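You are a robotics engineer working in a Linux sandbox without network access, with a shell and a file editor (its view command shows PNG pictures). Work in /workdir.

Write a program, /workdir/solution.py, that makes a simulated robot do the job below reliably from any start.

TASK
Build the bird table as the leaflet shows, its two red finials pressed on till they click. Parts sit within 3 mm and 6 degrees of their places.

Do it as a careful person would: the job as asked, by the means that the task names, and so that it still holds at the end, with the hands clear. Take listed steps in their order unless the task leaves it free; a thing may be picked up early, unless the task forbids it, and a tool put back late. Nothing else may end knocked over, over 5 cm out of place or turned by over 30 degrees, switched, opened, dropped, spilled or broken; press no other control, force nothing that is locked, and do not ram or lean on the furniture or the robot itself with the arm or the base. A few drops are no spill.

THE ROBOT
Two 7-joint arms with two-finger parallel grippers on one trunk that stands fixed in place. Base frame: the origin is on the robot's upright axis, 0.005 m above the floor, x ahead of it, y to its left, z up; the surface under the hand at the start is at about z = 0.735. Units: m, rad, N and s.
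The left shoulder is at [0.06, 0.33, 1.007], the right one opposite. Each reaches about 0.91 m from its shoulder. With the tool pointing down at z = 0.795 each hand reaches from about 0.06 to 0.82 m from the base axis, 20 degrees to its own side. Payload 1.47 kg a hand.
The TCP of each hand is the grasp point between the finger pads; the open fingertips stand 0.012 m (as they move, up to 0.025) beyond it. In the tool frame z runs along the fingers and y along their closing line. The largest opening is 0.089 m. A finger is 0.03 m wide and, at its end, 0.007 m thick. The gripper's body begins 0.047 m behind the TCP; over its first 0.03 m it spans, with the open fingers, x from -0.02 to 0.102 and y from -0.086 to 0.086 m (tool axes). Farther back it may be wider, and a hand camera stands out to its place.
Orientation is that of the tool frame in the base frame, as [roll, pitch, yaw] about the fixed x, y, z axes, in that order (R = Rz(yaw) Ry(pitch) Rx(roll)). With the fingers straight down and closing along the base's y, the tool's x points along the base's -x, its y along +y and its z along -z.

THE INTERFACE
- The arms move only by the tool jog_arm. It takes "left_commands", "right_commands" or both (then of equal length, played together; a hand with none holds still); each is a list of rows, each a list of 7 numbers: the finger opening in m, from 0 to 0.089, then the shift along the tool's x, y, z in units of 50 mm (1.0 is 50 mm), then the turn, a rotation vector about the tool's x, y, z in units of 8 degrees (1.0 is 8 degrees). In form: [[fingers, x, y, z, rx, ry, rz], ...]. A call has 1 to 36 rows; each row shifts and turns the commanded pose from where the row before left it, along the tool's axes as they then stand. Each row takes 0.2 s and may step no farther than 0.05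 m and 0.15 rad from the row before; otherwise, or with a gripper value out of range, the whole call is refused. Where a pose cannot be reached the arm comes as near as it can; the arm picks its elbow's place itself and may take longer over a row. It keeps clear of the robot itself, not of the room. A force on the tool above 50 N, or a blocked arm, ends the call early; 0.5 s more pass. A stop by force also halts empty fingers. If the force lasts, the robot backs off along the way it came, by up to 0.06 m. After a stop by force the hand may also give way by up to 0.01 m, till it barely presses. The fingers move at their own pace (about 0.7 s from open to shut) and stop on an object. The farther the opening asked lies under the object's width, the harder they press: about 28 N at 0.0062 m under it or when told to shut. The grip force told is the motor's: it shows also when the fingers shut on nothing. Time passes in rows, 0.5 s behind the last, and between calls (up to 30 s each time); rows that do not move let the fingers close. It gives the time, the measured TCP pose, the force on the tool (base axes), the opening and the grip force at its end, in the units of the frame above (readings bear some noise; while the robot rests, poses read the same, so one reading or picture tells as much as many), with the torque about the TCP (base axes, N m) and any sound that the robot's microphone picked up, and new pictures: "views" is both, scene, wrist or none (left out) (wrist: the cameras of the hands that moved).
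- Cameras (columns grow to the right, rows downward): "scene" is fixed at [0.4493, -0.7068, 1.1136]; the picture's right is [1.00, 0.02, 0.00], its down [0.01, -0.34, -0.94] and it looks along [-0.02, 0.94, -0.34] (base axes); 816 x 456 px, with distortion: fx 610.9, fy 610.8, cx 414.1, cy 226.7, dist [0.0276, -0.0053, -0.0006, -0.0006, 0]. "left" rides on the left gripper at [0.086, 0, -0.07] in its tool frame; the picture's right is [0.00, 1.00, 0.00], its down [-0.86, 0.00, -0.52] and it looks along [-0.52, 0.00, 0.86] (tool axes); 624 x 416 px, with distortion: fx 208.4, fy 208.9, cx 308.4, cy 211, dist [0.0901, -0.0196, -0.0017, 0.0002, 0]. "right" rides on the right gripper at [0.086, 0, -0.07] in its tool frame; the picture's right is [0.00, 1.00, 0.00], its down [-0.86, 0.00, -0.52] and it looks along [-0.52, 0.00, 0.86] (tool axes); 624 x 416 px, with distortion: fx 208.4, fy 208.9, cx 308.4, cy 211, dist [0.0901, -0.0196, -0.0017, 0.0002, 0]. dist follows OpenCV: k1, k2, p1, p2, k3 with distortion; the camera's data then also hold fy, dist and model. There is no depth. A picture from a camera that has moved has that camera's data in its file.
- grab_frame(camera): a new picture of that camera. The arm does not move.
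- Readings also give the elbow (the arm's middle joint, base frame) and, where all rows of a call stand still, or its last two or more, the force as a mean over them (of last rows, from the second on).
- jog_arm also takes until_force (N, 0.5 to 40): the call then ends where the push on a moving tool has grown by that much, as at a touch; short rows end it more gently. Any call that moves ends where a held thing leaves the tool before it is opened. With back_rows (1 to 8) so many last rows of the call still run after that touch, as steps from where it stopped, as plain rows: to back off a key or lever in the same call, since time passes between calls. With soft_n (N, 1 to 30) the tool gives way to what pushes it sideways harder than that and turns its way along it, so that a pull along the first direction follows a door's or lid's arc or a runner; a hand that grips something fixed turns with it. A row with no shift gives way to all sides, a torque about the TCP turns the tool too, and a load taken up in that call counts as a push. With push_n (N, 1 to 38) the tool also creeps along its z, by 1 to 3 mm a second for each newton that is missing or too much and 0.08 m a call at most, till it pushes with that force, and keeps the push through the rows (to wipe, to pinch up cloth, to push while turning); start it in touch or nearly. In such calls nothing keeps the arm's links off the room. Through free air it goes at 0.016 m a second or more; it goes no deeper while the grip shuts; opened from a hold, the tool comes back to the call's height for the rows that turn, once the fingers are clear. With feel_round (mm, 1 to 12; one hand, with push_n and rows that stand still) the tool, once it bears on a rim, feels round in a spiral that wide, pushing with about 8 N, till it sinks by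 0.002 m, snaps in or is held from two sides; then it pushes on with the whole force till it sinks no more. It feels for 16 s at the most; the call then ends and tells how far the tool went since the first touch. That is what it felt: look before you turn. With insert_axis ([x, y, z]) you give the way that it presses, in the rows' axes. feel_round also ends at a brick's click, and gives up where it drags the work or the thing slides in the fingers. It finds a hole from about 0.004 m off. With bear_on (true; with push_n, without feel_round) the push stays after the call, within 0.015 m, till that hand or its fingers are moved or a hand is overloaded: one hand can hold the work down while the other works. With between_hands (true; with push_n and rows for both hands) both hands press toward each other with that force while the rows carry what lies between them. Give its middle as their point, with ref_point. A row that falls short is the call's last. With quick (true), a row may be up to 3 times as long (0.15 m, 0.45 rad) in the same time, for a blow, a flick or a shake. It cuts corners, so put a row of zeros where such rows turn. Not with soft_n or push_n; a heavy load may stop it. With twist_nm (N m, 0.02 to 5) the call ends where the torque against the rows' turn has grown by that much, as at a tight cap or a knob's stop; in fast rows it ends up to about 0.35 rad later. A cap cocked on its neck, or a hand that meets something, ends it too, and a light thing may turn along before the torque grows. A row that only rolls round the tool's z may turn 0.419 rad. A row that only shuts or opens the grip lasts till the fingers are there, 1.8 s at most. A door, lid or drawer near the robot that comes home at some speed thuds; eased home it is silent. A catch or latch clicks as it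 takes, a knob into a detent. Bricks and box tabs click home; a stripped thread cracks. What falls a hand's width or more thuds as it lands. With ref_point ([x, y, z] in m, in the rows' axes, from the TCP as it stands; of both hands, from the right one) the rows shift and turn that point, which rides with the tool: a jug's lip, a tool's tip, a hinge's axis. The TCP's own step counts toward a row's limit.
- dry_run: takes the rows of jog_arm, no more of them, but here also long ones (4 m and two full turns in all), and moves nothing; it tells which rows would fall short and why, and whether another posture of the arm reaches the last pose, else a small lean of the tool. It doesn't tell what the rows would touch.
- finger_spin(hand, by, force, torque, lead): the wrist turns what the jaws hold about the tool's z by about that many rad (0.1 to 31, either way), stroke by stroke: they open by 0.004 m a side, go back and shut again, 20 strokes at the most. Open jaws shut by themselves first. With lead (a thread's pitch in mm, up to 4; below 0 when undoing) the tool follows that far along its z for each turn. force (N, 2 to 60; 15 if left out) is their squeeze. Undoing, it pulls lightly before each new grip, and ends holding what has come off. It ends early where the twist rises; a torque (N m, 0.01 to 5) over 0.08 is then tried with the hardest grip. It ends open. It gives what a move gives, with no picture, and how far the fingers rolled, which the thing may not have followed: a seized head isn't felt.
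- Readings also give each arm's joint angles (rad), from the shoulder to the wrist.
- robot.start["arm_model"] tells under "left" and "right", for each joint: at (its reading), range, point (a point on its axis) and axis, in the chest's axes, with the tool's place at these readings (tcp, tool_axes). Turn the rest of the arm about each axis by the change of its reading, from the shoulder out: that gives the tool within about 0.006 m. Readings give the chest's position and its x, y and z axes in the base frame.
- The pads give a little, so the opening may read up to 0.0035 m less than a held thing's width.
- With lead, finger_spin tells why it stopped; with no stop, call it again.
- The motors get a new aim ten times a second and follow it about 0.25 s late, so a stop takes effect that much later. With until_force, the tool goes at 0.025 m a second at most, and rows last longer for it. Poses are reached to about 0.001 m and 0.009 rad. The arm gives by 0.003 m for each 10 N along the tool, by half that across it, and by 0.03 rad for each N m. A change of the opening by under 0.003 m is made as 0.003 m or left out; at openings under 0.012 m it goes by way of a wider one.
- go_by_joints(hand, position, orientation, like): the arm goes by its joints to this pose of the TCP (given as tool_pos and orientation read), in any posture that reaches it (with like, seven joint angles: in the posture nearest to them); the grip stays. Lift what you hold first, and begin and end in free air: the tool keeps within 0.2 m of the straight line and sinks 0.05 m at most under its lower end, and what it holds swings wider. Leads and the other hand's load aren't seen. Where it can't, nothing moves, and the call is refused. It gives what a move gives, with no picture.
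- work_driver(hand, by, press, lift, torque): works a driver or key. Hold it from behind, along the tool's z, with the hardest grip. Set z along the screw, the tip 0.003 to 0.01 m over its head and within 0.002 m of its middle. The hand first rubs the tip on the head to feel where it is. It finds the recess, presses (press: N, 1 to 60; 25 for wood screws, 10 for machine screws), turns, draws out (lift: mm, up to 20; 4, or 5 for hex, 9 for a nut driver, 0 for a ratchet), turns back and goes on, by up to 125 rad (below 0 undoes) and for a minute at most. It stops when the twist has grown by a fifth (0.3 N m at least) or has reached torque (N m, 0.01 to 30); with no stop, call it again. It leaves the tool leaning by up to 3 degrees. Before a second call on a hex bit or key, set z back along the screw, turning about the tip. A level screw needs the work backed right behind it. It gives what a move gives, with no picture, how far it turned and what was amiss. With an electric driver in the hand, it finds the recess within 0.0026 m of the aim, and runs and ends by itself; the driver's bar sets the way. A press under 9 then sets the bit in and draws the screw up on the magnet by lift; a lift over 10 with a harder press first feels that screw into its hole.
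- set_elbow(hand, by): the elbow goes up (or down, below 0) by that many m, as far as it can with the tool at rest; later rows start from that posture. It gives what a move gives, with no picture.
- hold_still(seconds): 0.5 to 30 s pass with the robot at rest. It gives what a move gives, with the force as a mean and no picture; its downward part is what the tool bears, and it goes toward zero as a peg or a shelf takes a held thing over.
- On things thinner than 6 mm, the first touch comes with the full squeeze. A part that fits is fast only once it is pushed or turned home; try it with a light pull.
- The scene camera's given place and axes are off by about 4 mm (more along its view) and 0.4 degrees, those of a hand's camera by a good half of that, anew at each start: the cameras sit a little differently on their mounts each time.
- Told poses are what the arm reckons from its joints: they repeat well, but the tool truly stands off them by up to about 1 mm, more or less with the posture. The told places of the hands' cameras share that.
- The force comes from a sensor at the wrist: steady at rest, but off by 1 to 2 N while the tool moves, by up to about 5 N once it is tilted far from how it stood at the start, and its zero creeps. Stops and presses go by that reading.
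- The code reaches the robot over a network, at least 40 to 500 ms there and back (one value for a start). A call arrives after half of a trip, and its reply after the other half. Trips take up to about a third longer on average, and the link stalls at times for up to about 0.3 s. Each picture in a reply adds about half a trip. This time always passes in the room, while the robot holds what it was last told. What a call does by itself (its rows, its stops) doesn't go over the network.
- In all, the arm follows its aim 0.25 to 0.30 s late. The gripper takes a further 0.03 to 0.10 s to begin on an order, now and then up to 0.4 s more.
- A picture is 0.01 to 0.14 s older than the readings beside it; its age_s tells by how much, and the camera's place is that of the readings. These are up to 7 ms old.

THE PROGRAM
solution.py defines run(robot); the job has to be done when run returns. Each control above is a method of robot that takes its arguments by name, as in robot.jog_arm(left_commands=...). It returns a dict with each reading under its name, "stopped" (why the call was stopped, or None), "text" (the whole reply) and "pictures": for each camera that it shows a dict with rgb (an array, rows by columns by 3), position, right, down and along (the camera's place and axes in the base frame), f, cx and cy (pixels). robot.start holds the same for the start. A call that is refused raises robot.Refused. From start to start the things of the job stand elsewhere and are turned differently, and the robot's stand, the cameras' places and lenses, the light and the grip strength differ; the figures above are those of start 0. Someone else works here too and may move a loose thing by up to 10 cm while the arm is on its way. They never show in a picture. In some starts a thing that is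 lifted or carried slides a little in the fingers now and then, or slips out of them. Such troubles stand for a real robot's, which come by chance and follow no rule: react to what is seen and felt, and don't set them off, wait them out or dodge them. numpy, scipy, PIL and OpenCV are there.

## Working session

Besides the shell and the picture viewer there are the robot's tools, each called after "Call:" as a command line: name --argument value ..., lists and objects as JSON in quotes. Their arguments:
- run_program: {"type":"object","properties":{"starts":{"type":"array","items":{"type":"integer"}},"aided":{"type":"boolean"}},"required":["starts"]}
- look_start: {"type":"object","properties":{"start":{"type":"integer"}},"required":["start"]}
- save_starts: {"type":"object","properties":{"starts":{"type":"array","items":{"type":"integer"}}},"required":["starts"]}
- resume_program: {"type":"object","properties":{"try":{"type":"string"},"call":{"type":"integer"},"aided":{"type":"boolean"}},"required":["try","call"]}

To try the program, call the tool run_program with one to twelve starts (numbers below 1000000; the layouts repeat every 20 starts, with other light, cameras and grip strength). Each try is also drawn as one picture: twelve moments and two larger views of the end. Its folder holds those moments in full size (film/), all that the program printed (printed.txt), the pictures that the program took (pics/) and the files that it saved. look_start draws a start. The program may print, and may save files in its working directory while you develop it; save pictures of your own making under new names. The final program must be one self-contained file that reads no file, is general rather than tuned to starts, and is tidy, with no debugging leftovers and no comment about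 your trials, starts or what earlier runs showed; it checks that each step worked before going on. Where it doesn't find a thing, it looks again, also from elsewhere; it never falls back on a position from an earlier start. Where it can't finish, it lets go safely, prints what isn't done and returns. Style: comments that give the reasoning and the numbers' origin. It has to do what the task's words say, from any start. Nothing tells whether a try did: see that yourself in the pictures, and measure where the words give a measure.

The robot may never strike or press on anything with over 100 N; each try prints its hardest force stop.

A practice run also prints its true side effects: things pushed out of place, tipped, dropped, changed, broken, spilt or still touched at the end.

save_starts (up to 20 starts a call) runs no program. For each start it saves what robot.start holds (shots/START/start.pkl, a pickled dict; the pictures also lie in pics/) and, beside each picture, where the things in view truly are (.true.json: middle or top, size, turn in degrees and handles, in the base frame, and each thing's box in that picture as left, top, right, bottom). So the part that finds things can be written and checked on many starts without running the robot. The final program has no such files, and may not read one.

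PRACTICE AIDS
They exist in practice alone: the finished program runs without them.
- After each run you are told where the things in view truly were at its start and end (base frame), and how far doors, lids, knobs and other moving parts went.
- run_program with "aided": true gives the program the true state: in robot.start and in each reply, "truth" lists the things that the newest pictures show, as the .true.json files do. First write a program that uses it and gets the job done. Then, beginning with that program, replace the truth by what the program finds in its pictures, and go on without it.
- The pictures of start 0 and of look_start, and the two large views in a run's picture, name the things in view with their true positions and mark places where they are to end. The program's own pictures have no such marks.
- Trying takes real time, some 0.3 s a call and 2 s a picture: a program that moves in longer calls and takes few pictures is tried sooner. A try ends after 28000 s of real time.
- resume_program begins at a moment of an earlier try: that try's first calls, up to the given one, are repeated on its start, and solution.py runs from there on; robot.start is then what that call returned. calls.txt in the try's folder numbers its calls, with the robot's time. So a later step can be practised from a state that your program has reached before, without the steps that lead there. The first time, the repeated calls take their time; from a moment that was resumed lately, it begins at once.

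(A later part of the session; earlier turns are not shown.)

```bash
cd /workdir/dev/src; cat 70_plan.py 80_build.py; cat ../rec.py ../off.py ../exB.py
```

```text
# ----------------------------------------------------------------------------
# Choosing a hand and a grip
# ----------------------------------------------------------------------------

# Where a hold's point may lie on the 30 mm pad: so far off its middle, and from its tip.
# The spots near the corners let a slanted hand take a low part.
PAD_SPOTS = np.array([(0, 12), (0, 8), (0, 5.5), (0, 3.5), (7, 8), (-7, 8),
                      (9.5, 5.5), (-9.5, 5.5), (11.5, 3.5), (-11.5, 3.5)])
MOST_LEAN = 62 * DEG  # beyond it the wrist would be on the table
RELAY_COST = 3.0

# One carry: the tool is at start @ grip when it takes the part, at goal @ grip when it lets go.
Carry = collections.namedtuple("Carry", "cost arm part grip width opening start goal")


@functools.lru_cache(maxsize=None)
def grips_of(shape):
    """Tool poses in the part's frame for each hold, slant and pad spot; their widths and costs."""
    grips = []
    for (point, axis, width, cost), slant in itertools.product(HOLDS[shape], range(0, 360, 15)):
        frame = shift(np.multiply(point, MM)) @ turn_onto(Y, axis) @ turn(Y * slant * DEG)
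        grips += [(frame @ shift((aside * MM, 0, deep * MM - fingertip(width * MM))),
                   width * MM, cost + 5 / deep + abs(aside) / 50) for aside, deep in PAD_SPOTS]
    return [np.array(column) for column in zip(*grips)]


class Stance:
    """What each grip would cost one arm, for a part at one pose or any that looks the same."""

    def __init__(self, bench, arm, part, T):
        self.bench, self.arm, self.part = bench, arm, part
        self.obstacles = [body for body in bench.bodies if body is not part] + [Body(part.shape, T)]
        self.grips, self.widths, self.own_costs = grips_of(part.shape)
        self.poses = T @ np.array(part.shape.twins)
        self.openings = {}
        tools = self.poses @ self.grips[:, None]
        lean = np.arccos(np.clip(-tools[..., 2, 2], -1, 1))
        usable = lean < MOST_LEAN
        for width in set(self.widths):  # no bit of the hand may be as low as the part's underside
            corners, these = gripper_shape(round(width / MM)).corners, self.widths == width
            lowest = (tools[these, :, 2, :3] @ corners.T).min(-1) + tools[these, :, 2, 3]
            usable[these] &= lowest > self.obstacles[-1].corners[:, 2].min() + 1.2 * MM
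        # The pad spots lie so close together that the first one tells the reach for all.
        asked = usable.reshape(-1, len(PAD_SPOTS), len(self.poses)).any(1)
        strain = np.full(asked.shape, np.inf)
        if asked.any():
            strain[asked] = arm.kinematics.strain(shift(Z * 0.015) @ tools[::len(PAD_SPOTS)][asked])
        self.costs = np.where(usable, (lean / (30 * DEG)) ** 2, np.inf)
        self.costs += np.repeat(strain, len(PAD_SPOTS), 0)

    def confirm(self, grip):
        """Add the cost of crowding to a grip's best pose. It is slow, so it is done on demand."""
        key = grip, self.costs[grip].argmin()
        if key in self.openings:
            return True
        tool = self.poses[key[1]] @ self.grips[grip]
        for slack, extra in ((10, 0), (4, 1.5)):  # mm wider than the part
            opening = round(self.widths[grip] / MM + slack)
            self.openings[key] = opening * MM
            rooms = (self.bench.clearance(Body(gripper_shape(opening), tool @ shift(-Z * back)),
                                          4 * MM, self.obstacles) for back in (0, 0.02, 0.04))
            room = next(rooms)
            if room > 1.2 * MM and min(rooms) > 1.2 * MM:
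                self.costs[key] += extra + (4 - room / MM) / 4
                return False
        self.costs[key] = np.inf
        return False


def best_carry(start, goal):
    """The cheapest grip that suits two stances, or None."""
    while True:
        costs = start.costs.min(1) + goal.costs.min(1) + start.own_costs
        grip = costs.argmin()
        if costs[grip] == np.inf:
            return None
        if start.confirm(grip) and goal.confirm(grip):
            first, last = start.costs[grip].argmin(), goal.costs[grip].argmin()
            opening = min(start.openings[grip, first], goal.openings[grip, last])
            return Carry(costs[grip], start.arm, start.part, start.grips[grip], start.widths[grip],
                         opening, start.poses[first], goal.poses[last])


def cheapest(carries):
    return min(filter(None, carries), key=lambda carry: carry.cost, default=None)


def free_spots(bench, part, rest):
    """Poses in which a part could be put down, those that both arms reach best first."""
    shape = part.shape
    others = [body for body in bench.bodies if body is not part]
    # The table's own edges are not known, but it does extend between the things on it.
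    walls = ConvexHull(np.vstack([body.corners[:, :2] for body in bench.fixtures])).equations
    grid = np.mgrid[0.36:0.75:0.03, -0.3:0.4:0.03].reshape(2, -1).T
    reach = np.max([norm(grid - arm.kinematics.shoulder[:2]) for arm in bench.rig.arms], 0)
    lying = rest @ shift(-shape.centre)
    lying[2, 3] -= moved(lying, shape.skin)[:, 2].min()
    yaws = np.arange(0, max(shape.yaw_period(rest[2, :3]) - 0.1, 0.1), 30 * DEG)
    for spot, yaw in itertools.product(grid[np.argsort(reach)], yaws):
        body = Body(shape, shift(np.r_[spot, bench.table]) @ turn(Z * yaw) @ lying)
        feet = np.c_[body.corners[:, :2], np.full(len(shape.corners), bench.table + 5 * MM)]
        if any(tray.distance(feet).max() < -4 * MM for tray in bench.fixtures[:2]):
            body.T[2, 3] += TRAY_HEIGHT
        # Raised a little, it must be as far from all else as from what it would stand on.
        if (feet[:, :2] @ walls[:, :2].T + walls[:, 2]).max() < -0.02 and all(
                bench.clearance(Body(shape, shift(Z * rise) @ body.T), rise, others) > rise - 2 * MM
                for rise in (4 * MM, 20 * MM)):
            yield body.T


def plan(bench, place):
    """The next carry towards filling a place, and whether it ends there.

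    If no hand can both take the part and set it in, or if it lies too awkwardly, it is first
    put down where, and turned how, the second carry becomes easy.
    """
    arms, goal = bench.rig.arms, bench.built[0].T @ place.T
    parts = [body for body in bench.loose if body.shape is place.shape]
    starts = {(part, arm): Stance(bench, arm, part, part.T) for part in parts for arm in arms}
    goals = {(part, arm): Stance(bench, arm, part, goal) for part in parts for arm in arms}
    direct = cheapest(best_carry(starts[key], goals[key]) for key in starts)
    if direct and direct.cost < RELAY_COST + 2:
        return direct, True
    easiest = cheapest(best_carry(stance, stance) for stance in starts.values())
    if not easiest:
        raise Setback(f"no hand can get at a {place.shape.name}")
    part, options = easiest.part, [direct]
    for rest in part.shape.rests:
        if rest[2, 2] < 1 and not part.shape.same_way_up(part.T[2, :3], rest[2, :3]):
            continue
        for T in itertools.islice(free_spots(bench, part, rest), 36):
            stops = {arm: Stance(bench, arm, part, T) for arm in arms}
            first = cheapest(best_carry(starts[part, arm], stops[arm]) for arm in arms)
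            second = first and cheapest(best_carry(stops[arm], goals[part, arm]) for arm in arms)
            if second:
                options.append(first._replace(cost=(first.cost + second.cost) / 1.5 + RELAY_COST))
                if len(options) % 12 == 0:
                    break
    best = cheapest(options)
    if not best:
        raise Setback(f"no way was found to bring a {place.shape.name} to its place")
    return best, best is direct


# ----------------------------------------------------------------------------
# Building
# ----------------------------------------------------------------------------

HOVER = 0.055  # the fingers wait so far back, which clears even a post's tenon
GENTLE = 3.0   # N; above the sensor's error in motion, and too little to turn a part in the grip
SEATED = 2 * MM
TAPS = 16
GOLDEN_ANGLE = 137.5 * DEG


class Builder:
    def __init__(self, robot):
        self.rig = Rig(robot)
        self.bench = Bench(self.rig)

    # -- taking and letting go --------------------------------------------------

    def take(self, carry):
        arm, part, bench = carry.arm, carry.part, self.bench
        part.T = carry.start
        arm.set_jaws(carry.opening)
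        bench.travel(arm, part.T @ carry.grip @ shift(-Z * HOVER))
        bench.confirm(self.rig.view(arm.side), part)
        hover = arm.aim
        try:
            arm.line(part.T @ carry.grip @ shift(-Z * 0.045))
            arm.line(part.T @ carry.grip, pace=4 * MM, touch=GENTLE)
            if norm(step_between(arm.T, part.T @ carry.grip)[:3]) > 2.5 * MM:
                log("  touched on the way down", step_between(arm.T, part.T @ carry.grip) / spread(1, 1), arm.force)  # dev
                raise Setback(f"the fingers met something by the {part.shape.name}")
            bench.confirm(self.rig.view(arm.side), part)
            arm.set_jaws(carry.width - 8 * MM)
            log("  gripped", round((arm.opening - carry.width) / MM, 1), step_between(arm.T, part.T @ carry.grip) / spread(1, 1), arm.force)  # dev
            if not self.grips(carry):
                raise Setback(f"the fingers missed the {part.shape.name}")
        except Setback:
            arm.set_jaws(carry.opening)
            arm.line(hover)
            raise
        # Closing has centred the part between the pads and squared it up with them.
        left_over = step_between(arm.T, part.T @ carry.grip) * (1, 0, 1, 0, 1, 0)
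        bench.loose.remove(part)
        arm.held = Body(part.shape, nudged(pose(), left_over) @ inverse(carry.grip), arm)
        arm.line(shift(Z * 0.03) @ arm.aim, pace=10 * MM)
        self.look_at_load(carry)

    @staticmethod
    def grips(carry):
        return -3.5 * MM < carry.arm.opening - carry.width < 2 * MM

    def look_at_load(self, carry):
        """Take a picture and find how the part sits in the fingers, as it may have slid."""
        arm, held = carry.arm, carry.arm.held
        view = self.rig.view(arm.side)
        if not self.grips(carry):
            log("  LOST", arm.opening)  # dev
            arm.held = None
            raise Missing(Body(held.shape, arm.T @ held.T))
        pads = shift(Z * (fingertip(carry.width) - 8 * MM))

        def fitted(slide, swing, doubt, reach):
            body = Body(held.shape, pads @ shift(slide) @ turn(Y * swing) @ inverse(pads) @ held.T, arm)
            fit([view], [Freedom([body], doubt, pads)], [], reach)
            return support([view], body, [])[0], body.T

        agreement, T = fitted(0, 0, spread((0.2, 0.3, 0.02), 0.3), 3)
        rel = lambda T: step_between(pads, T @ inverse(held.T) @ pads) / spread(1, 1)  # dev
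        slid = max((fitted(np.array([x, 0, z]) * MM, swing * DEG, spread((3, 0.3, 3), (0.3, 5, 0.3)), 6)
                    for x, z, swing in [(0, 0, 0), (0, 5, 0), (0, -5, 0), (5, 0, 0), (-5, 0, 0), (0, 0, 6), (0, 0, -6)]),
                   key=lambda pair: pair[0])
        log("  in hand", round(agreement, 2), rel(T), "loose", round(slid[0], 2), rel(slid[1]), round(arm.opening / MM, 1))  # dev
        if slid[0] > agreement + 0.08:
            log("  SLID")  # dev
            T = slid[1]
        held.T = T
        return view

    def let_go(self, carry):
        """Open, draw back, and return the part where it was left."""
        arm = carry.arm
        part = Body(arm.held.shape, arm.T @ arm.held.T)
        arm.held = None
        self.bench.loose.append(part)
        arm.set_jaws(carry.opening)
        arm.line(arm.aim @ shift(-Z * HOVER), pace=12 * MM)
        return part

    # -- setting down -----------------------------------------------------------

    def put_aside(self, carry, goal):
        arm = carry.arm
        self.bench.travel(arm, shift(Z * 0.025) @ goal @ inverse(arm.held.T))
        self.look_at_load(carry)
        arm.line(shift(Z * 5 * MM) @ goal @ inverse(arm.held.T), pace=5 * MM, touch=GENTLE)
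        arm.line(shift(-Z * 8 * MM) @ arm.aim, pace=1.5 * MM, touch=2)
        self.let_go(carry)

    def set_in(self, carry, place, twin):
        """Bring the held part over its place and lower it till it is seated.

        The fits are as close as the arm's own scatter, so a part may land on a rim. Rubbing
        about there would turn it in the grip; it is lifted and tapped down again instead, in a
        widening spiral round the spot where the chamfers let it in deepest.
        """
        arm, bench = carry.arm, self.bench
        seated = SEATED + (3 * MM if place.shape is FINIAL else 0)  # its catch is left to the press

        def tool_for(aside, above):
            return goal @ shift(np.r_[aside, place.depth + above]) @ twin @ inverse(arm.held.T)

        def offset():
            return (inverse(goal) @ arm.T @ arm.held.T @ inverse(twin))[:3, 3]

        def lower_to(height, pace, force):
            return arm.line(shift(goal[:3, 2] * (height - offset()[2])) @ arm.aim, pace, force)

        goal = bench.built[0].T @ place.T
        deepest = Z * (place.depth + 0.01)
        bench.travel(arm, tool_for((0, 0), 0.025))
        goal = bench.locate(place, self.look_at_load(carry))
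        for tap in range(TAPS):
            if tap % 4 == 0:
                arm.line(tool_for((0, 0), 6 * MM), pace=10 * MM)
                goal = bench.locate(place, self.look_at_load(carry))
            # The camera is surest along the pads' closing line, so the spiral is narrow that way.
            across = unit((inverse(goal) @ arm.T)[:2, 1])
            angle = tap * GOLDEN_ANGLE
            spiral = np.cos(angle) * across[::-1] * (1, -1) + 0.6 * np.sin(angle) * across
            arm.line(tool_for(deepest[:2] + 0.5 * MM * np.sqrt(tap) * spiral, 2.5 * MM))
            stuck = lower_to(place.depth - 4 * MM, 0.8 * MM, GENTLE)
            if stuck: log("  rim", tap, offset() / MM - Z * place.depth / MM)  # dev
            if not stuck or offset()[2] < place.depth - 0.7 * MM:
                lower_to(-6 * MM, 1.3 * MM, 2 * GENTLE)
                log("  push", tap, offset() / MM, arm.force)  # dev
            if offset()[2] < seated:
                log("  TAPS", place.shape.name, tap + 1, round(offset()[2] / MM, 1))  # dev
                return
            if offset()[2] < deepest[2] - 0.3 * MM:
                deepest = offset()
        arm.line(tool_for((0, 0), 0.025), pace=10 * MM)
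        raise Setback(f"the {place.shape.name} does not go in")

    def sits_right(self, arm, place, part):
        view = self.rig.view(arm.side)
        self.bench.follow_floor(view)
        part.T = goal = self.bench.built[0].T @ place.T
        fit([view], [Freedom([part], spread((0.5, 0.5, 0.1), (0.1, 0.1, 0.5)))], self.bench.bodies, 4)
        agreement = support([view], part, self.bench.bodies)[0]
        log("  sits", round(agreement, 2), round(place.shape.apart(part.T, goal) / MM, 1), (moved(inverse(goal), part.centre) - part.shape.centre) / MM)  # dev
        return agreement > 0.35 and place.shape.apart(part.T, goal) < 3 * MM

    def press_home(self, finial):
        """Press on a finial's ball with the shut fingertips till it clicks."""
        bench = self.bench
        centre, radius = FINIAL.knobs[0]
        options = [(pitch, pointing_down(moved(finial.T, centre), yaw * DEG, pitch * DEG)
                    @ shift(-Z * (radius + fingertip(0))))
                   for pitch in range(-30, 31, 10) for yaw in range(0, 360, 20)]
        pitches, tools = map(np.array, zip(*options))
        free = [bench.clearance(Body(gripper_shape(0), shift(Z * 0.02) @ T), 0.015) == 0.015 for T in tools]
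        costs = np.array([np.where(free, (pitches / 12) ** 2, np.inf)
                          + arm.kinematics.strain(shift(Z * 0.015) @ tools) for arm in self.rig.arms])
        hand, best = np.unravel_index(costs.argmin(), costs.shape)
        arm = self.rig.arms[hand]
        arm.set_jaws(0)
        bench.travel(arm, shift(Z * 0.025) @ tools[best])
        arm.line(shift(Z * 4 * MM) @ tools[best])
        self.rig.heard = ""
        for force in (3, 10, 16, 22, 28, 34, 40):
            arm.line(shift(-Z * 0.03) @ tools[best], pace=1.5 * MM, touch=force)
            log("  press", pitches[best], force, round((arm.T[2, 3] - tools[best][2, 3]) / MM, 1), arm.force, self.rig.heard)  # dev
            if "snap" in self.rig.heard or "click" in self.rig.heard:
                break
        arm.line(shift(Z * 0.04) @ tools[best])
        arm.set_jaws(0.03)
        return arm

    # -- the job ------------------------------------------------------------------

    def fill(self, place):
        bench = self.bench
        while True:
            carry, final = plan(bench, place)
            log("PLAN", place.shape.name, carry.arm.side, final, round(carry.cost, 1), [int(np.degrees(np.arccos(np.clip(-(T @ carry.grip)[2, 2], -1, 1)))) for T in (carry.start, carry.goal)], carry.grip[:3, 3] / MM)  # dev
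            self.take(carry)
            if final:
                break
            self.put_aside(carry, carry.goal)
        try:
            self.set_in(carry, place, inverse(bench.built[0].T @ place.T) @ carry.goal)
        except Setback:
            if carry.arm.held:
                self.put_aside(carry, carry.start)
            raise
        part = self.let_go(carry)
        arm = self.press_home(part) if place.shape is FINIAL else carry.arm
        if not self.sits_right(arm, place, part):
            log("NOT SITTING")  # dev
        bench.loose.remove(part)
        bench.built.append(Body(place.shape, bench.built[0].T @ place.T))

    def build(self):
        bench = self.bench
        if not bench.built:  # dev
            bench.survey()
        dump(bench, "bench")  # dev
        todo = [place for step in STEPS
                for place in sorted(step, key=lambda place: -(bench.built[0].T @ place.T)[0, 3])]
        todo = [p for p in todo if not any(b.shape is p.shape and norm((b.T - bench.built[0].T @ p.T)[:3, 3]) < 0.005 for b in bench.built)]  # dev
        for place in todo:
            for _ in range(4):
                try:
                    self.fill(place)
                    break
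                except Missing as missing:
                    log("SETBACK", missing)  # dev
                    bench.recover(missing.shape, missing.near)
                except Setback as setback:
                    log("SETBACK", setback)  # dev
            else:
                dump(bench, "stuck")  # dev
                print("not done:", place.shape.name)
                break
            dump(bench, f"bench{len(bench.built) - 1}")  # dev
        for arm in self.rig.arms:
            bench.park(arm)


def run(robot):
    Builder(robot).build()
# ---- dev recorder -----------------------------------------------------------
import pickle as _pk, time as _tm, traceback as _tb
np.set_printoptions(precision=2,suppress=True,linewidth=200)
_LOG=None; _REC=None
def log(*a):
    print(f'[{_REC.n if _REC else 0}]',*a,file=_LOG,flush=True)
def desc(b): return f"{b.shape.name} {b.centre/MM} {Rotation.from_matrix(b.T[:3,:3]).as_euler('xyz',degrees=True)}"
def dump(bench,name):
    _pk.dump(dict(table=bench.table,mounts=bench.rig.mounts,n=_REC.n,aims=[(a.aim,a.jaws) for a in bench.rig.arms],**{k:[(b.shape.name,b.T) for b in getattr(bench,k)] for k in('fixtures','loose','built')}),open(f'{name}.pkl','wb'))
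class _Rec:
    def __init__(s,robot):
        s.r=robot; s.start=robot.start; s.Refused=robot.Refused; s.f=open('rec.pkl','wb'); s.n=0; s.put('start',{},robot.start); s.t=0
    def put(s,name,k,o):
        if isinstance(o,dict):
            o=dict(o); o['pictures']={c:{a:b for a,b in p.items() if a!='rgb'} for c,p in o.get('pictures',{}).items()}
        _pk.dump((name,k,o),s.f); s.f.flush()
    def __getattr__(s,name):
        def f(**k):
            s.n+=1; t=_tm.time()
            try: o=getattr(s.r,name)(**k)
            except s.Refused as e: s.put(name,k,str(e)); log('REFUSED',name,e); raise
            s.t+=_tm.time()-t
            s.put(name,k,o)
            if o.get('heard'): log('HEARD',o['heard'])
            if o.get('stopped') and 'until_force' not in k: log('STOPPED',o['stopped'])
            return o
        return f
_run=run
def run(robot):
    global _LOG,_REC
    _LOG=open('log.txt','w'); _REC=_Rec(robot); t=_tm.time()
    try: _run(_REC)
    except Exception as e: log(_tb.format_exc()); print('EXC',repr(e))
    finally: log('wall',round(_tm.time()-t),'in calls',round(_REC.t),'cpu',round(_tm.process_time()))
def resumed(robot,run_dir,name):
    "dev: a Builder in the state of a dump"
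    d='/workdir/runs/'+run_dir; now=robot.start
    f=open(d+'/rec.pkl','rb'); robot.start=_pk.load(f)[2]
    robot.f.seek(0); robot.f.truncate(); robot.put('start',{},{**robot.start,'pictures':{c:p for c,p in now.get('pictures',{}).items()}})
    B=Builder(robot); D=_pk.load(open(f'{d}/{name}.pkl','rb')); b=B.bench
    S={s.name:s for s in list(globals().values())+TRAYS if isinstance(s,Shape)}
    for k in D['mounts']: B.rig.mounts[k][:]=D['mounts'][k]
    for k in('fixtures','loose','built'): setattr(b,k,[Body(S[n],T) for n,T in D[k]])
    b.table=D['table']
    for a,(aim,jaws) in zip(B.rig.arms,D['aims']): a.read(now); a.aim,a.jaws=aim,jaws
    return B
# offline helpers: load sources, replay recordings
import glob,os,pickle,time,sys,json
for _f in sorted(glob.glob('/workdir/dev/src/*.py')): exec(compile(open(_f).read(),_f,'exec'))
from util import save,sheet,label
np.set_printoptions(precision=2,suppress=True,linewidth=200)
def log(*a): print(*a)
def records(d):
    d=glob.glob('/workdir/runs/'+d)[0]; out=[]
    with open(d+'/rec.pkl','rb') as f:
        while True:
            try: out.append(pickle.load(f))
            except EOFError: break
    files={c:sorted(glob.glob(f'{d}/pics/*_{c}.png'),key=lambda p:int(os.path.basename(p).split('_')[0])) for c in('scene','left','right')}
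    for n,k,o in out:
        if isinstance(o,dict):
            for c,p in o['pictures'].items(): p['file']=files[c].pop(0) if files[c] else None
    return out
def withrgb(o):
    o=dict(o); o['pictures']={c:{**p,'rgb':cv2.imread(p['file'])[:,:,::-1].copy()} for c,p in o['pictures'].items()}; return o
class Fake:
    class Refused(Exception): pass
    def __init__(s,recs): s.recs=recs; s.start=withrgb(recs[0][2]); s.n=0
def allviews(d):
    R=records(d); rig=Rig(Fake(R)); V=[]
    for i,(n,k,o) in enumerate(R):
        if not isinstance(o,dict): continue
        for a in rig.arms:
            if a.side+'_tool_pos' in o: a.read(o)
        for c in o['pictures']:
            rig.robot.grab_frame=lambda camera: withrgb(o); v=rig.view(c); v.cam=c; v.n=i; V.append(v)
    return R,rig,V
def draw(v,bodies,k=2,others=None):
    im=cv2.resize(v.rgb,None,fx=k,fy=k,interpolation=cv2.INTER_CUBIC)
    for b in bodies:
        t=Trace(v,b,bodies if others is None else others,3)
        if not len(t): continue
        e,w=t.match(0,1)
        for p,x in zip(t.pixels,w): cv2.circle(im,tuple(np.round(((p+.5)*k-.5)*16).astype(int).tolist()),12,(0,255,0) if x>0.4 else (255,0,255),-1,cv2.LINE_AA,4)
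    return im
def desc(b): return f"{b.shape.name} {b.centre/MM} {Rotation.from_matrix(b.T[:3,:3]).as_euler('xyz',degrees=True)}"
def loadscene(d):
    R,rig,V=allviews('00[67]_start'+str(d))
    B,m,sl=pickle.load(open(f'/workdir/tmp/scene{d}.pkl','rb'))
    for k in m: rig.mounts[k][:]=m[k]
    for v,s in zip(V,sl): v.slack[:]=s
    S={s.name:s for s in globals().values() if isinstance(s,Shape)}; S.setdefault('tray',Shape("tray","grey",[Z]).block(329.6,299.6,11.3))
    return R,rig,V,[Body(S[n],T) for n,T in B]
def loadbench(d,name='bench'):
    R=records(d); rig=Rig(Fake(R)); b=Bench(rig); D=pickle.load(open(glob.glob(f'/workdir/runs/{d}/{name}.pkl')[0],'rb'))
    S={s.name:s for s in list(globals().values())+TRAYS if isinstance(s,Shape)}
    for k in D['mounts']: rig.mounts[k][:]=D['mounts'][k]
    for k in('fixtures','loose','built'): setattr(b,k,[Body(S[n],T) for n,T in D[k]])
    b.table=D['table']; return b
def runviews(d,name='bench'):
    R,rig,V=allviews(d); b=loadbench(d,name)
    for k in rig.mounts: rig.mounts[k][:]=b.rig.mounts[k]
    return R,b,{v.n:v for v in V if v.n}
def crop(v,b,r=45,k=5,others=(),over=True):
    u,w=np.rint(v.project(moved(b.seen_at(v),b.shape.centre))).astype(int)
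    im=draw(v,[b] if over else [],k,list(others)); im=cv2.copyMakeBorder(im,r*k,r*k,r*k,r*k,0)
    return im[max(w,0)*k:(max(w,0)+2*r)*k,max(u,0)*k:(max(u,0)+2*r)*k]
class Replay(Fake):
    def __getattr__(s,name):
        def f(**k):
            s.n+=1; n,kk,o=s.recs[s.n]; assert n==name,(s.n,n,name); return withrgb(o)
        return f
def dump(*a): pass
def viewat(R,b,n):
    rig=b.rig; m=n
    while 'left_tool_pos' not in R[m][2]: m-=1
    for a in rig.arms: a.read(R[m][2])
    rig.robot.grab_frame=lambda camera: withrgb(R[n][2]); v=rig.view(R[n][1]['camera']); v.n=n; return v
def run(robot):
  B=resumed(robot,'012_start72','bench14'); bench=B.bench; rig=B.rig
  for place in STEPS[7]+STEPS[8]+STEPS[9]+STEPS[10][:1]:
    carry,final=plan(bench,place); log('PLAN',place.shape.name,final)
    if not final: return
    B.take(carry); arm=carry.arm
    twin=inverse(bench.built[0].T @ place.T) @ carry.goal
    goal=bench.built[0].T@place.T
    tool_for=lambda aside,above: goal @ shift(np.r_[aside, place.depth + above]) @ twin @ inverse(arm.held.T)
    offset=lambda:(inverse(goal) @ arm.T @ arm.held.T @ inverse(twin))[:3, 3]/MM
    bench.travel(arm,tool_for((0,0),0.02)); goal=bench.locate(place,B.look_at_load(carry)); rig.view('scene')
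    H=arm.held.T
    def look():
        nonlocal goal
        arm.swing(tool_for((0,0),0.008),arm.joints); v=B.look_at_load(carry); arm.held.T=H; goal=bench.locate(place,v); rig.view('scene')
    down=lambda f:arm.line(shift(goal[:3,2]*(-6-offset()[2])*MM)@arm.aim,0.8*MM,f)
    trials=[((0,1.2),0),((1.5,0),0),((-1.5,-1.2),0),((0,-1.2),4),((-1.5,0),4),((1.5,1.2),4),((0,0),0)]
    if place.shape is not RIDGE: trials=[((0,1.5),0),((1.5,0),0),((-1.5,-1.2),4)]
    for k,(xy,uf) in enumerate(trials):
        look(); arm.line(tool_for(np.array(xy)*MM,2*MM)); f0=arm.force; down(2); log('TRY',xy,uf,offset())
        for radius in 1.2,1.2,2,2,3,3:
            if offset()[2]<2+3*(place.shape is FINIAL): break
            A=arm.aim; sp=lambda i:min(i/28,(35-i)/6,1)*radius*MM*np.r_[np.cos(i*0.8),np.sin(i*0.8)]
            if uf: arm.line(shift(-goal[:3,2]*2*MM)@A)
            P=[shift(goal[:3,:3]@np.r_[sp(i),-2*MM*(1 if uf else min(1,(i+1)/4))])@A for i in range(36)]
            r=arm.jog([step_between(p,q) for p,q in zip([arm.aim]+P,P)],**({'until_force':uf} if uf else {})); arm.aim=arm.T if r['stopped'] else P[-1]
            o=offset(); f=arm.force-f0; down(2); log('  wiggled',radius,(r['stopped'] or '')[8:18],o,f,offset())
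        if k<len(trials)-1: arm.line(shift(goal[:3,2]*(place.depth+(8-offset()[2])*MM))@arm.aim,3*MM)
    part=B.let_go(carry); B.sits_right(arm,place,part); rig.view('scene')
    bench.loose.remove(part); bench.built.append(Body(place.shape, bench.built[0].T @ place.T))
```

```bash
cd /workdir; ls runs/012_start72 runs/016_start72 | head -70; cat dev/t9.py dev/t13.py dev/ev.sh dev/lg.sh; grep -c . runs/012_start72/log.txt; tail -30 runs/012_start72/log.txt
```

```text
runs/012_start72:
bench.pkl
bench1.pkl
bench10.pkl
bench11.pkl
bench12.pkl
bench13.pkl
bench14.pkl
bench2.pkl
bench3.pkl
bench4.pkl
bench5.pkl
bench6.pkl
bench7.pkl
bench8.pkl
bench9.pkl
calls.txt
film
film.png
log.txt
pics
printed.txt
rec.pkl
solution.py
stuck.pkl

runs/016_start72:
calls.txt
film
film.png
log.txt
pics
printed.txt
rec.pkl
solution.py
from off import *
for d in sys.argv[1:]:
    b=loadbench(d); print('==',d)
    for step in STEPS:
        for pl in sorted(step,key=lambda p:-(b.built[0].T@p.T)[0,3]):
            for i in range(3):
                t=time.time()
                try: c,fin=plan(b,pl)
                except Setback as e: print('FAIL',e); break
                ln=[int(np.degrees(np.arccos(np.clip(-(T@c.grip)[2,2],-1,1)))) for T in(c.start,c.goal)]
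                print(pl.shape.name,c.arm.side[0],'' if fin else 'RELAY',round(c.cost,1),ln,f'{time.time()-t:.1f}s',end=' | ')
                c.part.T=c.goal
                if fin: b.loose.remove(c.part); b.built.append(c.part); break
    print()
import os; os.environ['OPENBLAS_NUM_THREADS']='1'
import off
from off import *
off.log=lambda *a: print(rss(),*a[:2],str(a[2:])[:20])
R=records('008_start33'); print(rss()); B=Builder(Replay(R)); B.bench.survey(); print(rss(),time.process_time())
#!/bin/bash
# ev.sh run : only the notable events
grep -E "PLAN|SLID|SETBACK|TAPS|NOT SIT|LOST|REFUSED|STOPPED|HEARD|rival|Error|touched|wall [0-9]" /workdir/runs/$1/log.txt | tr -s ' ' | sed 's/\[ /[/g; s/ \]/]/g' | cut -c1-110
#!/bin/bash
# lg.sh run from to
awk -F'[][]' -v a=$2 -v b=$3 '$2>=a && $2<=b' /workdir/runs/$1/log.txt | tr -s ' ' | sed 's/\[ /[/g; s/ \]/]/g' | cut -c1-170
356
[475]   push 6 [-0.09 -1.41 14.08] [-0.2  0.1  0.3]
[478]   push 7 [-0.39 -3.08 13.98] [ 0.   0.1 -0.5]
[480]   in hand 0.72 [ 0.05  0.01  0.    0.05 -0.09 -0.05] loose 0.71 [ 0.14 -0.02  0.6   0.07  0.18 -0.05] 14.0
[480]   floor [ 0.36  0.24 -0.09 -0.02  0.01  0.01] [0.37 0.14]
[480]   mates 2 [ 0.07  0.03 -0.1   0.03 -0.01  0.04]
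[482]   rim 8 [ 1.36 -1.51 -0.9 ]
[483]   push 8 [ 1.53 -1.73 20.1 ] [ 0.6 -0.3 -0.3]
[486]   push 9 [-1.19 -1.85 14.3 ] [ 0.3  0.4 -0.3]
[488]   rim 10 [ 0.31 -2.8  -1.6 ]
[489]   push 10 [ 0.19 -2.71 14.3 ] [ 0.1 -0.3  0. ]
[492]   push 11 [ 0.76 -1.34  6.82] [ 0.2  0.4 -0.1]
[494]   in hand 0.46 [-0.2   0.37 -0.    0.07  0.57  0.  ] loose 0.68 [ 0.48  0.41 -0.74  0.05  5.02 -0.08] 14.0
[494]   SLID
[494]   floor [-0.21 -0.26 -0.05 -0.01  0.01  0.04] [0.38 0.14]
[494]   mates 2 [ 0.04  0.03 -0.01  0.02 -0.03  0.06]
[497]   push 12 [-1.39 -3.52 14.32] [ 0.8 -0.1 -0.2]
[499]   rim 13 [ 1.68 -3.57 -0.78]
[500]   push 13 [ 1.75 -3.66 20.12] [ 0.4 -0.1 -0.7]
[503]   push 14 [-1.24 -2.18 14.33] [ 0.5  0.  -0.1]
[506]   push 15 [-1.05 -4.28 14.32] [ 0.2 -0.2 -0.3]
[511]   in hand 0.72 [-0.18 -0.05 -0.    0.03  0.01  0.02] loose 0.78 [-2.35 -0.01 -0.33 -0.35 -0.4   0.01] 14.0
[515] SETBACK the ridge beam does not go in
[515] PLAN ridge beam left True 0.4 [0, 0] [-0.    0.   35.46]
[518]   confirm 0.23 ridge beam [645.21  13.61 785.96] [-0.67  0.12 98.7 ]
[518]   rival 0.28 ridge beam [635.09  81.12 783.41] [-2.33  2.65 92.06]
[518] SETBACK a ridge beam has moved
[529] found 0.69 ridge beam [613.74  10.2  763.45] [100.87   0.02 -81.51]
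[529] SETBACK no hand can get at a ridge beam
[529] SETBACK no hand can get at a ridge beam
[530] wall 1578 in calls 1277 cpu 86
```

View /workdir/start0/pics/000_scene.png

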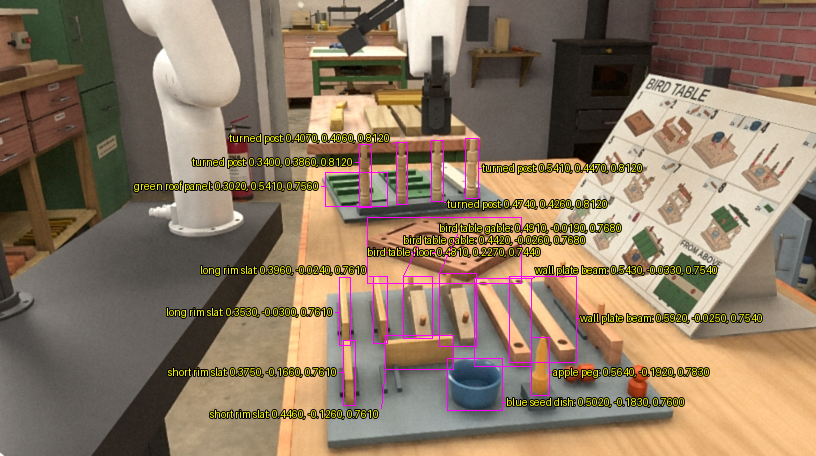

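```bash
cd /workdir; for r in 60 62 63 64 65 66 67 68 69 70 71; do echo "== $r"; dev/ev.sh 012_start$r | grep -E "TAPS|SETBACK|HEARD|NOT SIT|LOST|wall|False" | sed 's/TAPS //' | tr '\n' ';' | cut -c1-1500; echo; done; cat dev/ed.py dev/pics.py
```

```text
== 60
[39] SETBACK a seed dish has moved;[68] short slat 1 -0.2;[81] SETBACK a seed dish has moved;[100] SETBACK a seed dish has moved;[119] SETBACK a seed dish has moved;[138] SETBACK a seed dish has moved;[149] wall 547 in calls 257 cpu 69;

== 62
[40] SETBACK a seed dish has moved;[75] short slat 3 -0.2;[104] short slat 3 -0.1;[127] long slat 1 -0.3;[148] long slat 1 -0.7;[172] apple peg 1 -0.4;[195] seed dish 1 -1.6;[218] post 1 -0.0;[241] post 1 -0.0;[264] post 1 -0.6;[290] post 2 -0.5;[293] PLAN wall plate left True 0.9 [0, 0] [-0. 0. 30.5];[313] wall plate 1 -0.2;[316] PLAN wall plate left True 0.9 [0, 0] [-0. 0. 30.5];[334] wall plate 1 -0.5;[356] gable 1 0.2;[379] gable 1 -0.4;[402] ridge beam 1 -0.9;[426] SETBACK the left arm has no clear way;[427] SETBACK the left arm has no clear way;[428] SETBACK the left arm has no clear way;[429] SETBACK the left arm has no clear way;[429] wall 1043 in calls 725 cpu 85;

== 63
[49] short slat 1 -0.3;[57] SETBACK a short slat has moved;[71] SETBACK a short slat has moved;[100] short slat 1 -0.5;[123] long slat 1 -0.1;[146] long slat 1 -0.1;[170] apple peg 1 -0.1;[193] seed dish 1 0.3;[216] post 1 -0.5;[239] post 1 0.5;[262] post 1 0.2;[285] post 1 0.1;[288] NOT SITTING;[288] PLAN wall plate left True 0.9 [0, 0] [-0. 0. 30.5];[308] wall plate 1 -7.2;[311] NOT SITTING;[311] PLAN wall plate left True 1.0 [1, 0] [-0. 0. 30.5];[329] wall plate 1 -5.7;[332] NOT SITTING;[351] gable 1 -5.8;[354] NOT SITTING;[374] gable 1 -5.8;[377] NOT SITTING;[397] ridge beam 1 -6.0;[400] NOT SITTING;[419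] roof panel 1 -6.5;[422] NOT SITTING;[441] roof panel 1 -7.1;[444] NOT SITTING;[462] ridge cap 1 -6.5;[465] NOT SITTING;[469] SETBACK a finial has moved;[496] finial 1 -6.3;[497] HEARD thud;[512] NOT SITTING;[512] SETBACK no way was found to bring a finial to its place;[512] SETBACK no way was found to bring a finial to its place;[512] SETBACK no way was found to bring a finial to its place;[512] SETBACK no way was found to bring a finial to its place;[513] wall 1246 in calls 868 cpu 138;

== 64
[49] short slat 1 -0.8;[61] SETBACK a seed dish has moved;[97] short slat 3 -0.7;[120] long slat 1 -0.2;[143] long slat 1 -0.1;[156] SETBACK a seed dish has moved;[200] apple peg 5 -3.2;[221] seed dish 1 -0.5;[244] post 1 -0.1;[267] post 1 -0.2;[290] post 1 -0.2;[303] SETBACK a ridge cap has moved;[334] post 1 -0.2;[337] PLAN wall plate left True 3.9 [29, 30] [1.77 0. 32.57];[357] wall plate 1 -0.1;[360] PLAN wall plate right True 0.9 [0, 0] [-0. 0. 30.5];[378] wall plate 1 -0.1;[400] gable 1 -0.2;[424] gable 1 -0.5;[455] ridge beam 4 -1.1;[476] roof panel 1 -0.5;[497] roof panel 1 -0.2;[500] SETBACK no hand can get at a ridge cap;[500] SETBACK no hand can get at a ridge cap;[500] SETBACK no hand can get at a ridge cap;[500] SETBACK no hand can get at a ridge cap;[501] wall 1481 in calls 1166 cpu 90;

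== 65
[50] short slat 1 0.2;[66] LOST 0.0;[66] SETBACK a short slat has moved;[76] SETBACK no hand can get at a short slat;[76] SETBACK no hand can get at a short slat;[76] SETBACK no hand can get at a short slat;[77] wall 424 in calls 144 cpu 63;

== 66
[50] short slat 1 -0.2;[71] short slat 1 -0.8;[99] long slat 3 0.1;[123] long slat 2 -0.1;[147] apple peg 1 -1.0;[170] seed dish 1 0.0;[195] post 2 -0.1;[218] post 1 -0.1;[241] post 1 -0.3;[264] post 1 0.1;[267] PLAN wall plate left True 0.9 [0, 0] [-0. 0. 30.5];[287] wall plate 1 -0.1;[290] PLAN wall plate left True 0.9 [2, 0] [-0. 0. 30.5];[297] SETBACK the fingers met something by the wall plate;[297] PLAN wall plate left True 0.9 [2, 0] [-0. 0. 30.5];[300] rival 0.95 wall plate [593.82 -118.71 764.44] [-2.65 0.3 93.62];[300] SETBACK a wall plate has moved;[311] PLAN wall plate left True 1.6 [3, 0] [-9.5 0. 30.5];[330] wall plate 1 -0.2;[352] gable 1 -0.4;[375] gable 1 -0.1;[418] ridge beam 7 -1.1;[440] roof panel 1 0.1;[461] roof panel 1 0.1;[482] ridge cap 1 -0.5;[503] SETBACK go_by_joints was refused: it found no way there; nothing moved;[520] SETBACK go_by_joints was refused: it found no way there; nothing moved;[537] SETBACK go_by_joints was refused: it found no way there; nothing moved;[554] SETBACK go_by_joints was refused: it found no way there; nothing moved;[555] wall 1498 in calls 1192 cpu 88;

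== 67
[98] SETBACK the short slat does not go in;[101] SETBACK a short slat has moved;[152] short slat 8 -0.5;[191] short slat 6 -0.7;[216] long slat 2 -0.3;[239] long slat 1 -0.4;[266] apple peg 2 -0.7;[289] seed dish 1 -0.2;[312] post 1 -0.8;[335] post 1 -0.1;[358] post 1 -0.4;[381] post 1 -0.4;[384] PLAN wall plate right True 0.9 [0, 0] [-0. 0. 30.5];[404] wall plate 1 -0.2;[407] PLAN wall plate right True 0.9 [0, 0] [-0. 0. 30.5];[425] wall plate 1 -1.0;[447] gable 1 -0.4;[469] gable 1 -0.1;[535] SETBACK the right arm fell short;[538] SETBACK a ridge beam has moved;[626] SETBACK the ridge beam does not go in;[703] SETBACK the ridge beam does not go in;[704] wall 2298 in calls 1964 cpu 99;

== 68
[56] short slat 3 -0.6;[64] SETBACK a short slat has moved;[78] SETBACK a short slat has moved;[92] SETBACK a short slat has moved;[111] SETBACK a seed dish has moved;[122] wall 554 in calls 251 cpu 68;

== 69
[34] SETBACK a short slat has moved;[63] short slat 1 -4.2;[92] short slat 3 -0.6;[162] SETBACK the long slat does not go in;[184] long slat 3 -0.3;[207] long slat 1 -0.4;[231] apple peg 1 -0.2;[252] seed dish 1 1.7;[275] post 1 0.3;[298] post 1 -0.5;[321] post 1 0.2;[344] post 1 -1.0;[347] PLAN wall plate right True 1.2 [0, 0] [-0. 0. 30.5];[367] wall plate 1 -0.1;[370] PLAN wall plate right True 1.4 [1, 0] [-0. 0. 30.5];[389] wall plate 1 -0.3;[412] gable 1 -0.6;[427] HEARD thud;[430] LOST 0.0099;[430] SETBACK a gable has moved;[440] SETBACK no hand can get at a gable;[440] SETBACK no hand can get at a gable;[440] SETBACK no hand can get at a gable;[441] wall 1164 in calls 847 cpu 91;

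== 70
[59] short slat 4 -0.2;[82] short slat 1 -1.5;[105] long slat 1 -0.8;[126] long slat 1 -0.6;[156] apple peg 3 -0.0;[179] seed dish 1 -1.1;[202] post 1 -0.1;[225] post 1 0.2;[248] post 1 -0.2;[271] post 1 -0.0;[274] PLAN wall plate left True 1.1 [0, 0] [-0. 0. 30.5];[294] wall plate 1 -0.5;[297] PLAN wall plate left True 1.9 [14, 14] [4. 0. 32.28];[315] wall plate 1 -0.3;[337] gable 1 -0.8;[360] gable 1 -1.0;[411] ridge beam 9 -0.9;[434] roof panel 1 -0.4;[456] roof panel 1 0.1;[477] ridge cap 1 -1.2;[480] SETBACK no way was found to bring a finial to its place;[480] SETBACK no way was found to bring a finial to its place;[480] SETBACK no way was found to bring a finial to its place;[480] SETBACK no way was found to bring a finial to its place;[481] wall 1504 in calls 1159 cpu 128;

== 71
[56] short slat 3 0.2;[78] short slat 1 -0.5;[105] long slat 3 -0.3;[128] long slat 1 0.3;[152] apple peg 1 -1.2;[160] SETBACK a seed dish has moved;[173] SETBACK a seed dish has moved;[186] SETBACK a seed dish has moved;[199] SETBACK a seed dish has moved;[210] wall 703 in calls 404 cpu 73;

def sub(p,a,b):
    s=open('/workdir/dev/src/'+p).read(); assert s.count(a)==1,(p,a,s.count(a)); open('/workdir/dev/src/'+p,'w').write(s.replace(a,b))
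def between(p,a,b,new):
    s=open('/workdir/dev/src/'+p).read(); i=s.index(a); j=s.index(b,i+1) if b else len(s); open('/workdir/dev/src/'+p,'w').write(s[:i]+new+s[j:])
# pics.py run from to [scale] : sheet of the program's pictures, and the calls
from off import *
d,a,b=sys.argv[1],int(sys.argv[2]),int(sys.argv[3]); sc=float(sys.argv[4]) if len(sys.argv)>4 else 0.8
R=records(d); ims=[]; rig=Rig(Fake(R))
for i,(n,k,o) in enumerate(R):
    if not a<=i<=b: continue
    if not isinstance(o,dict): print(i,n,k,o); continue
    for c,p in o['pictures'].items(): ims.append(label(cv2.imread(p['file'])[:,:,::-1],i))
    if n!='grab_frame' and len(sys.argv)<6:
        s=k.get('hand') or ('left' if 'left_commands' in k else 'right')
        print(i,n[:3],s[0],o['clock'],np.array(o[s+'_tool_pos'])/MM,np.degrees(o[s+'_orientation']).round(),o[s+'_wrist_force'],round(o[s+'_gripper_width']/MM,1),o[s+'_finger_force'],(o['stopped'] or '')[:60])
save('a',sheet(ims[:12],2 if sc>0.9 else 3,sc))
```

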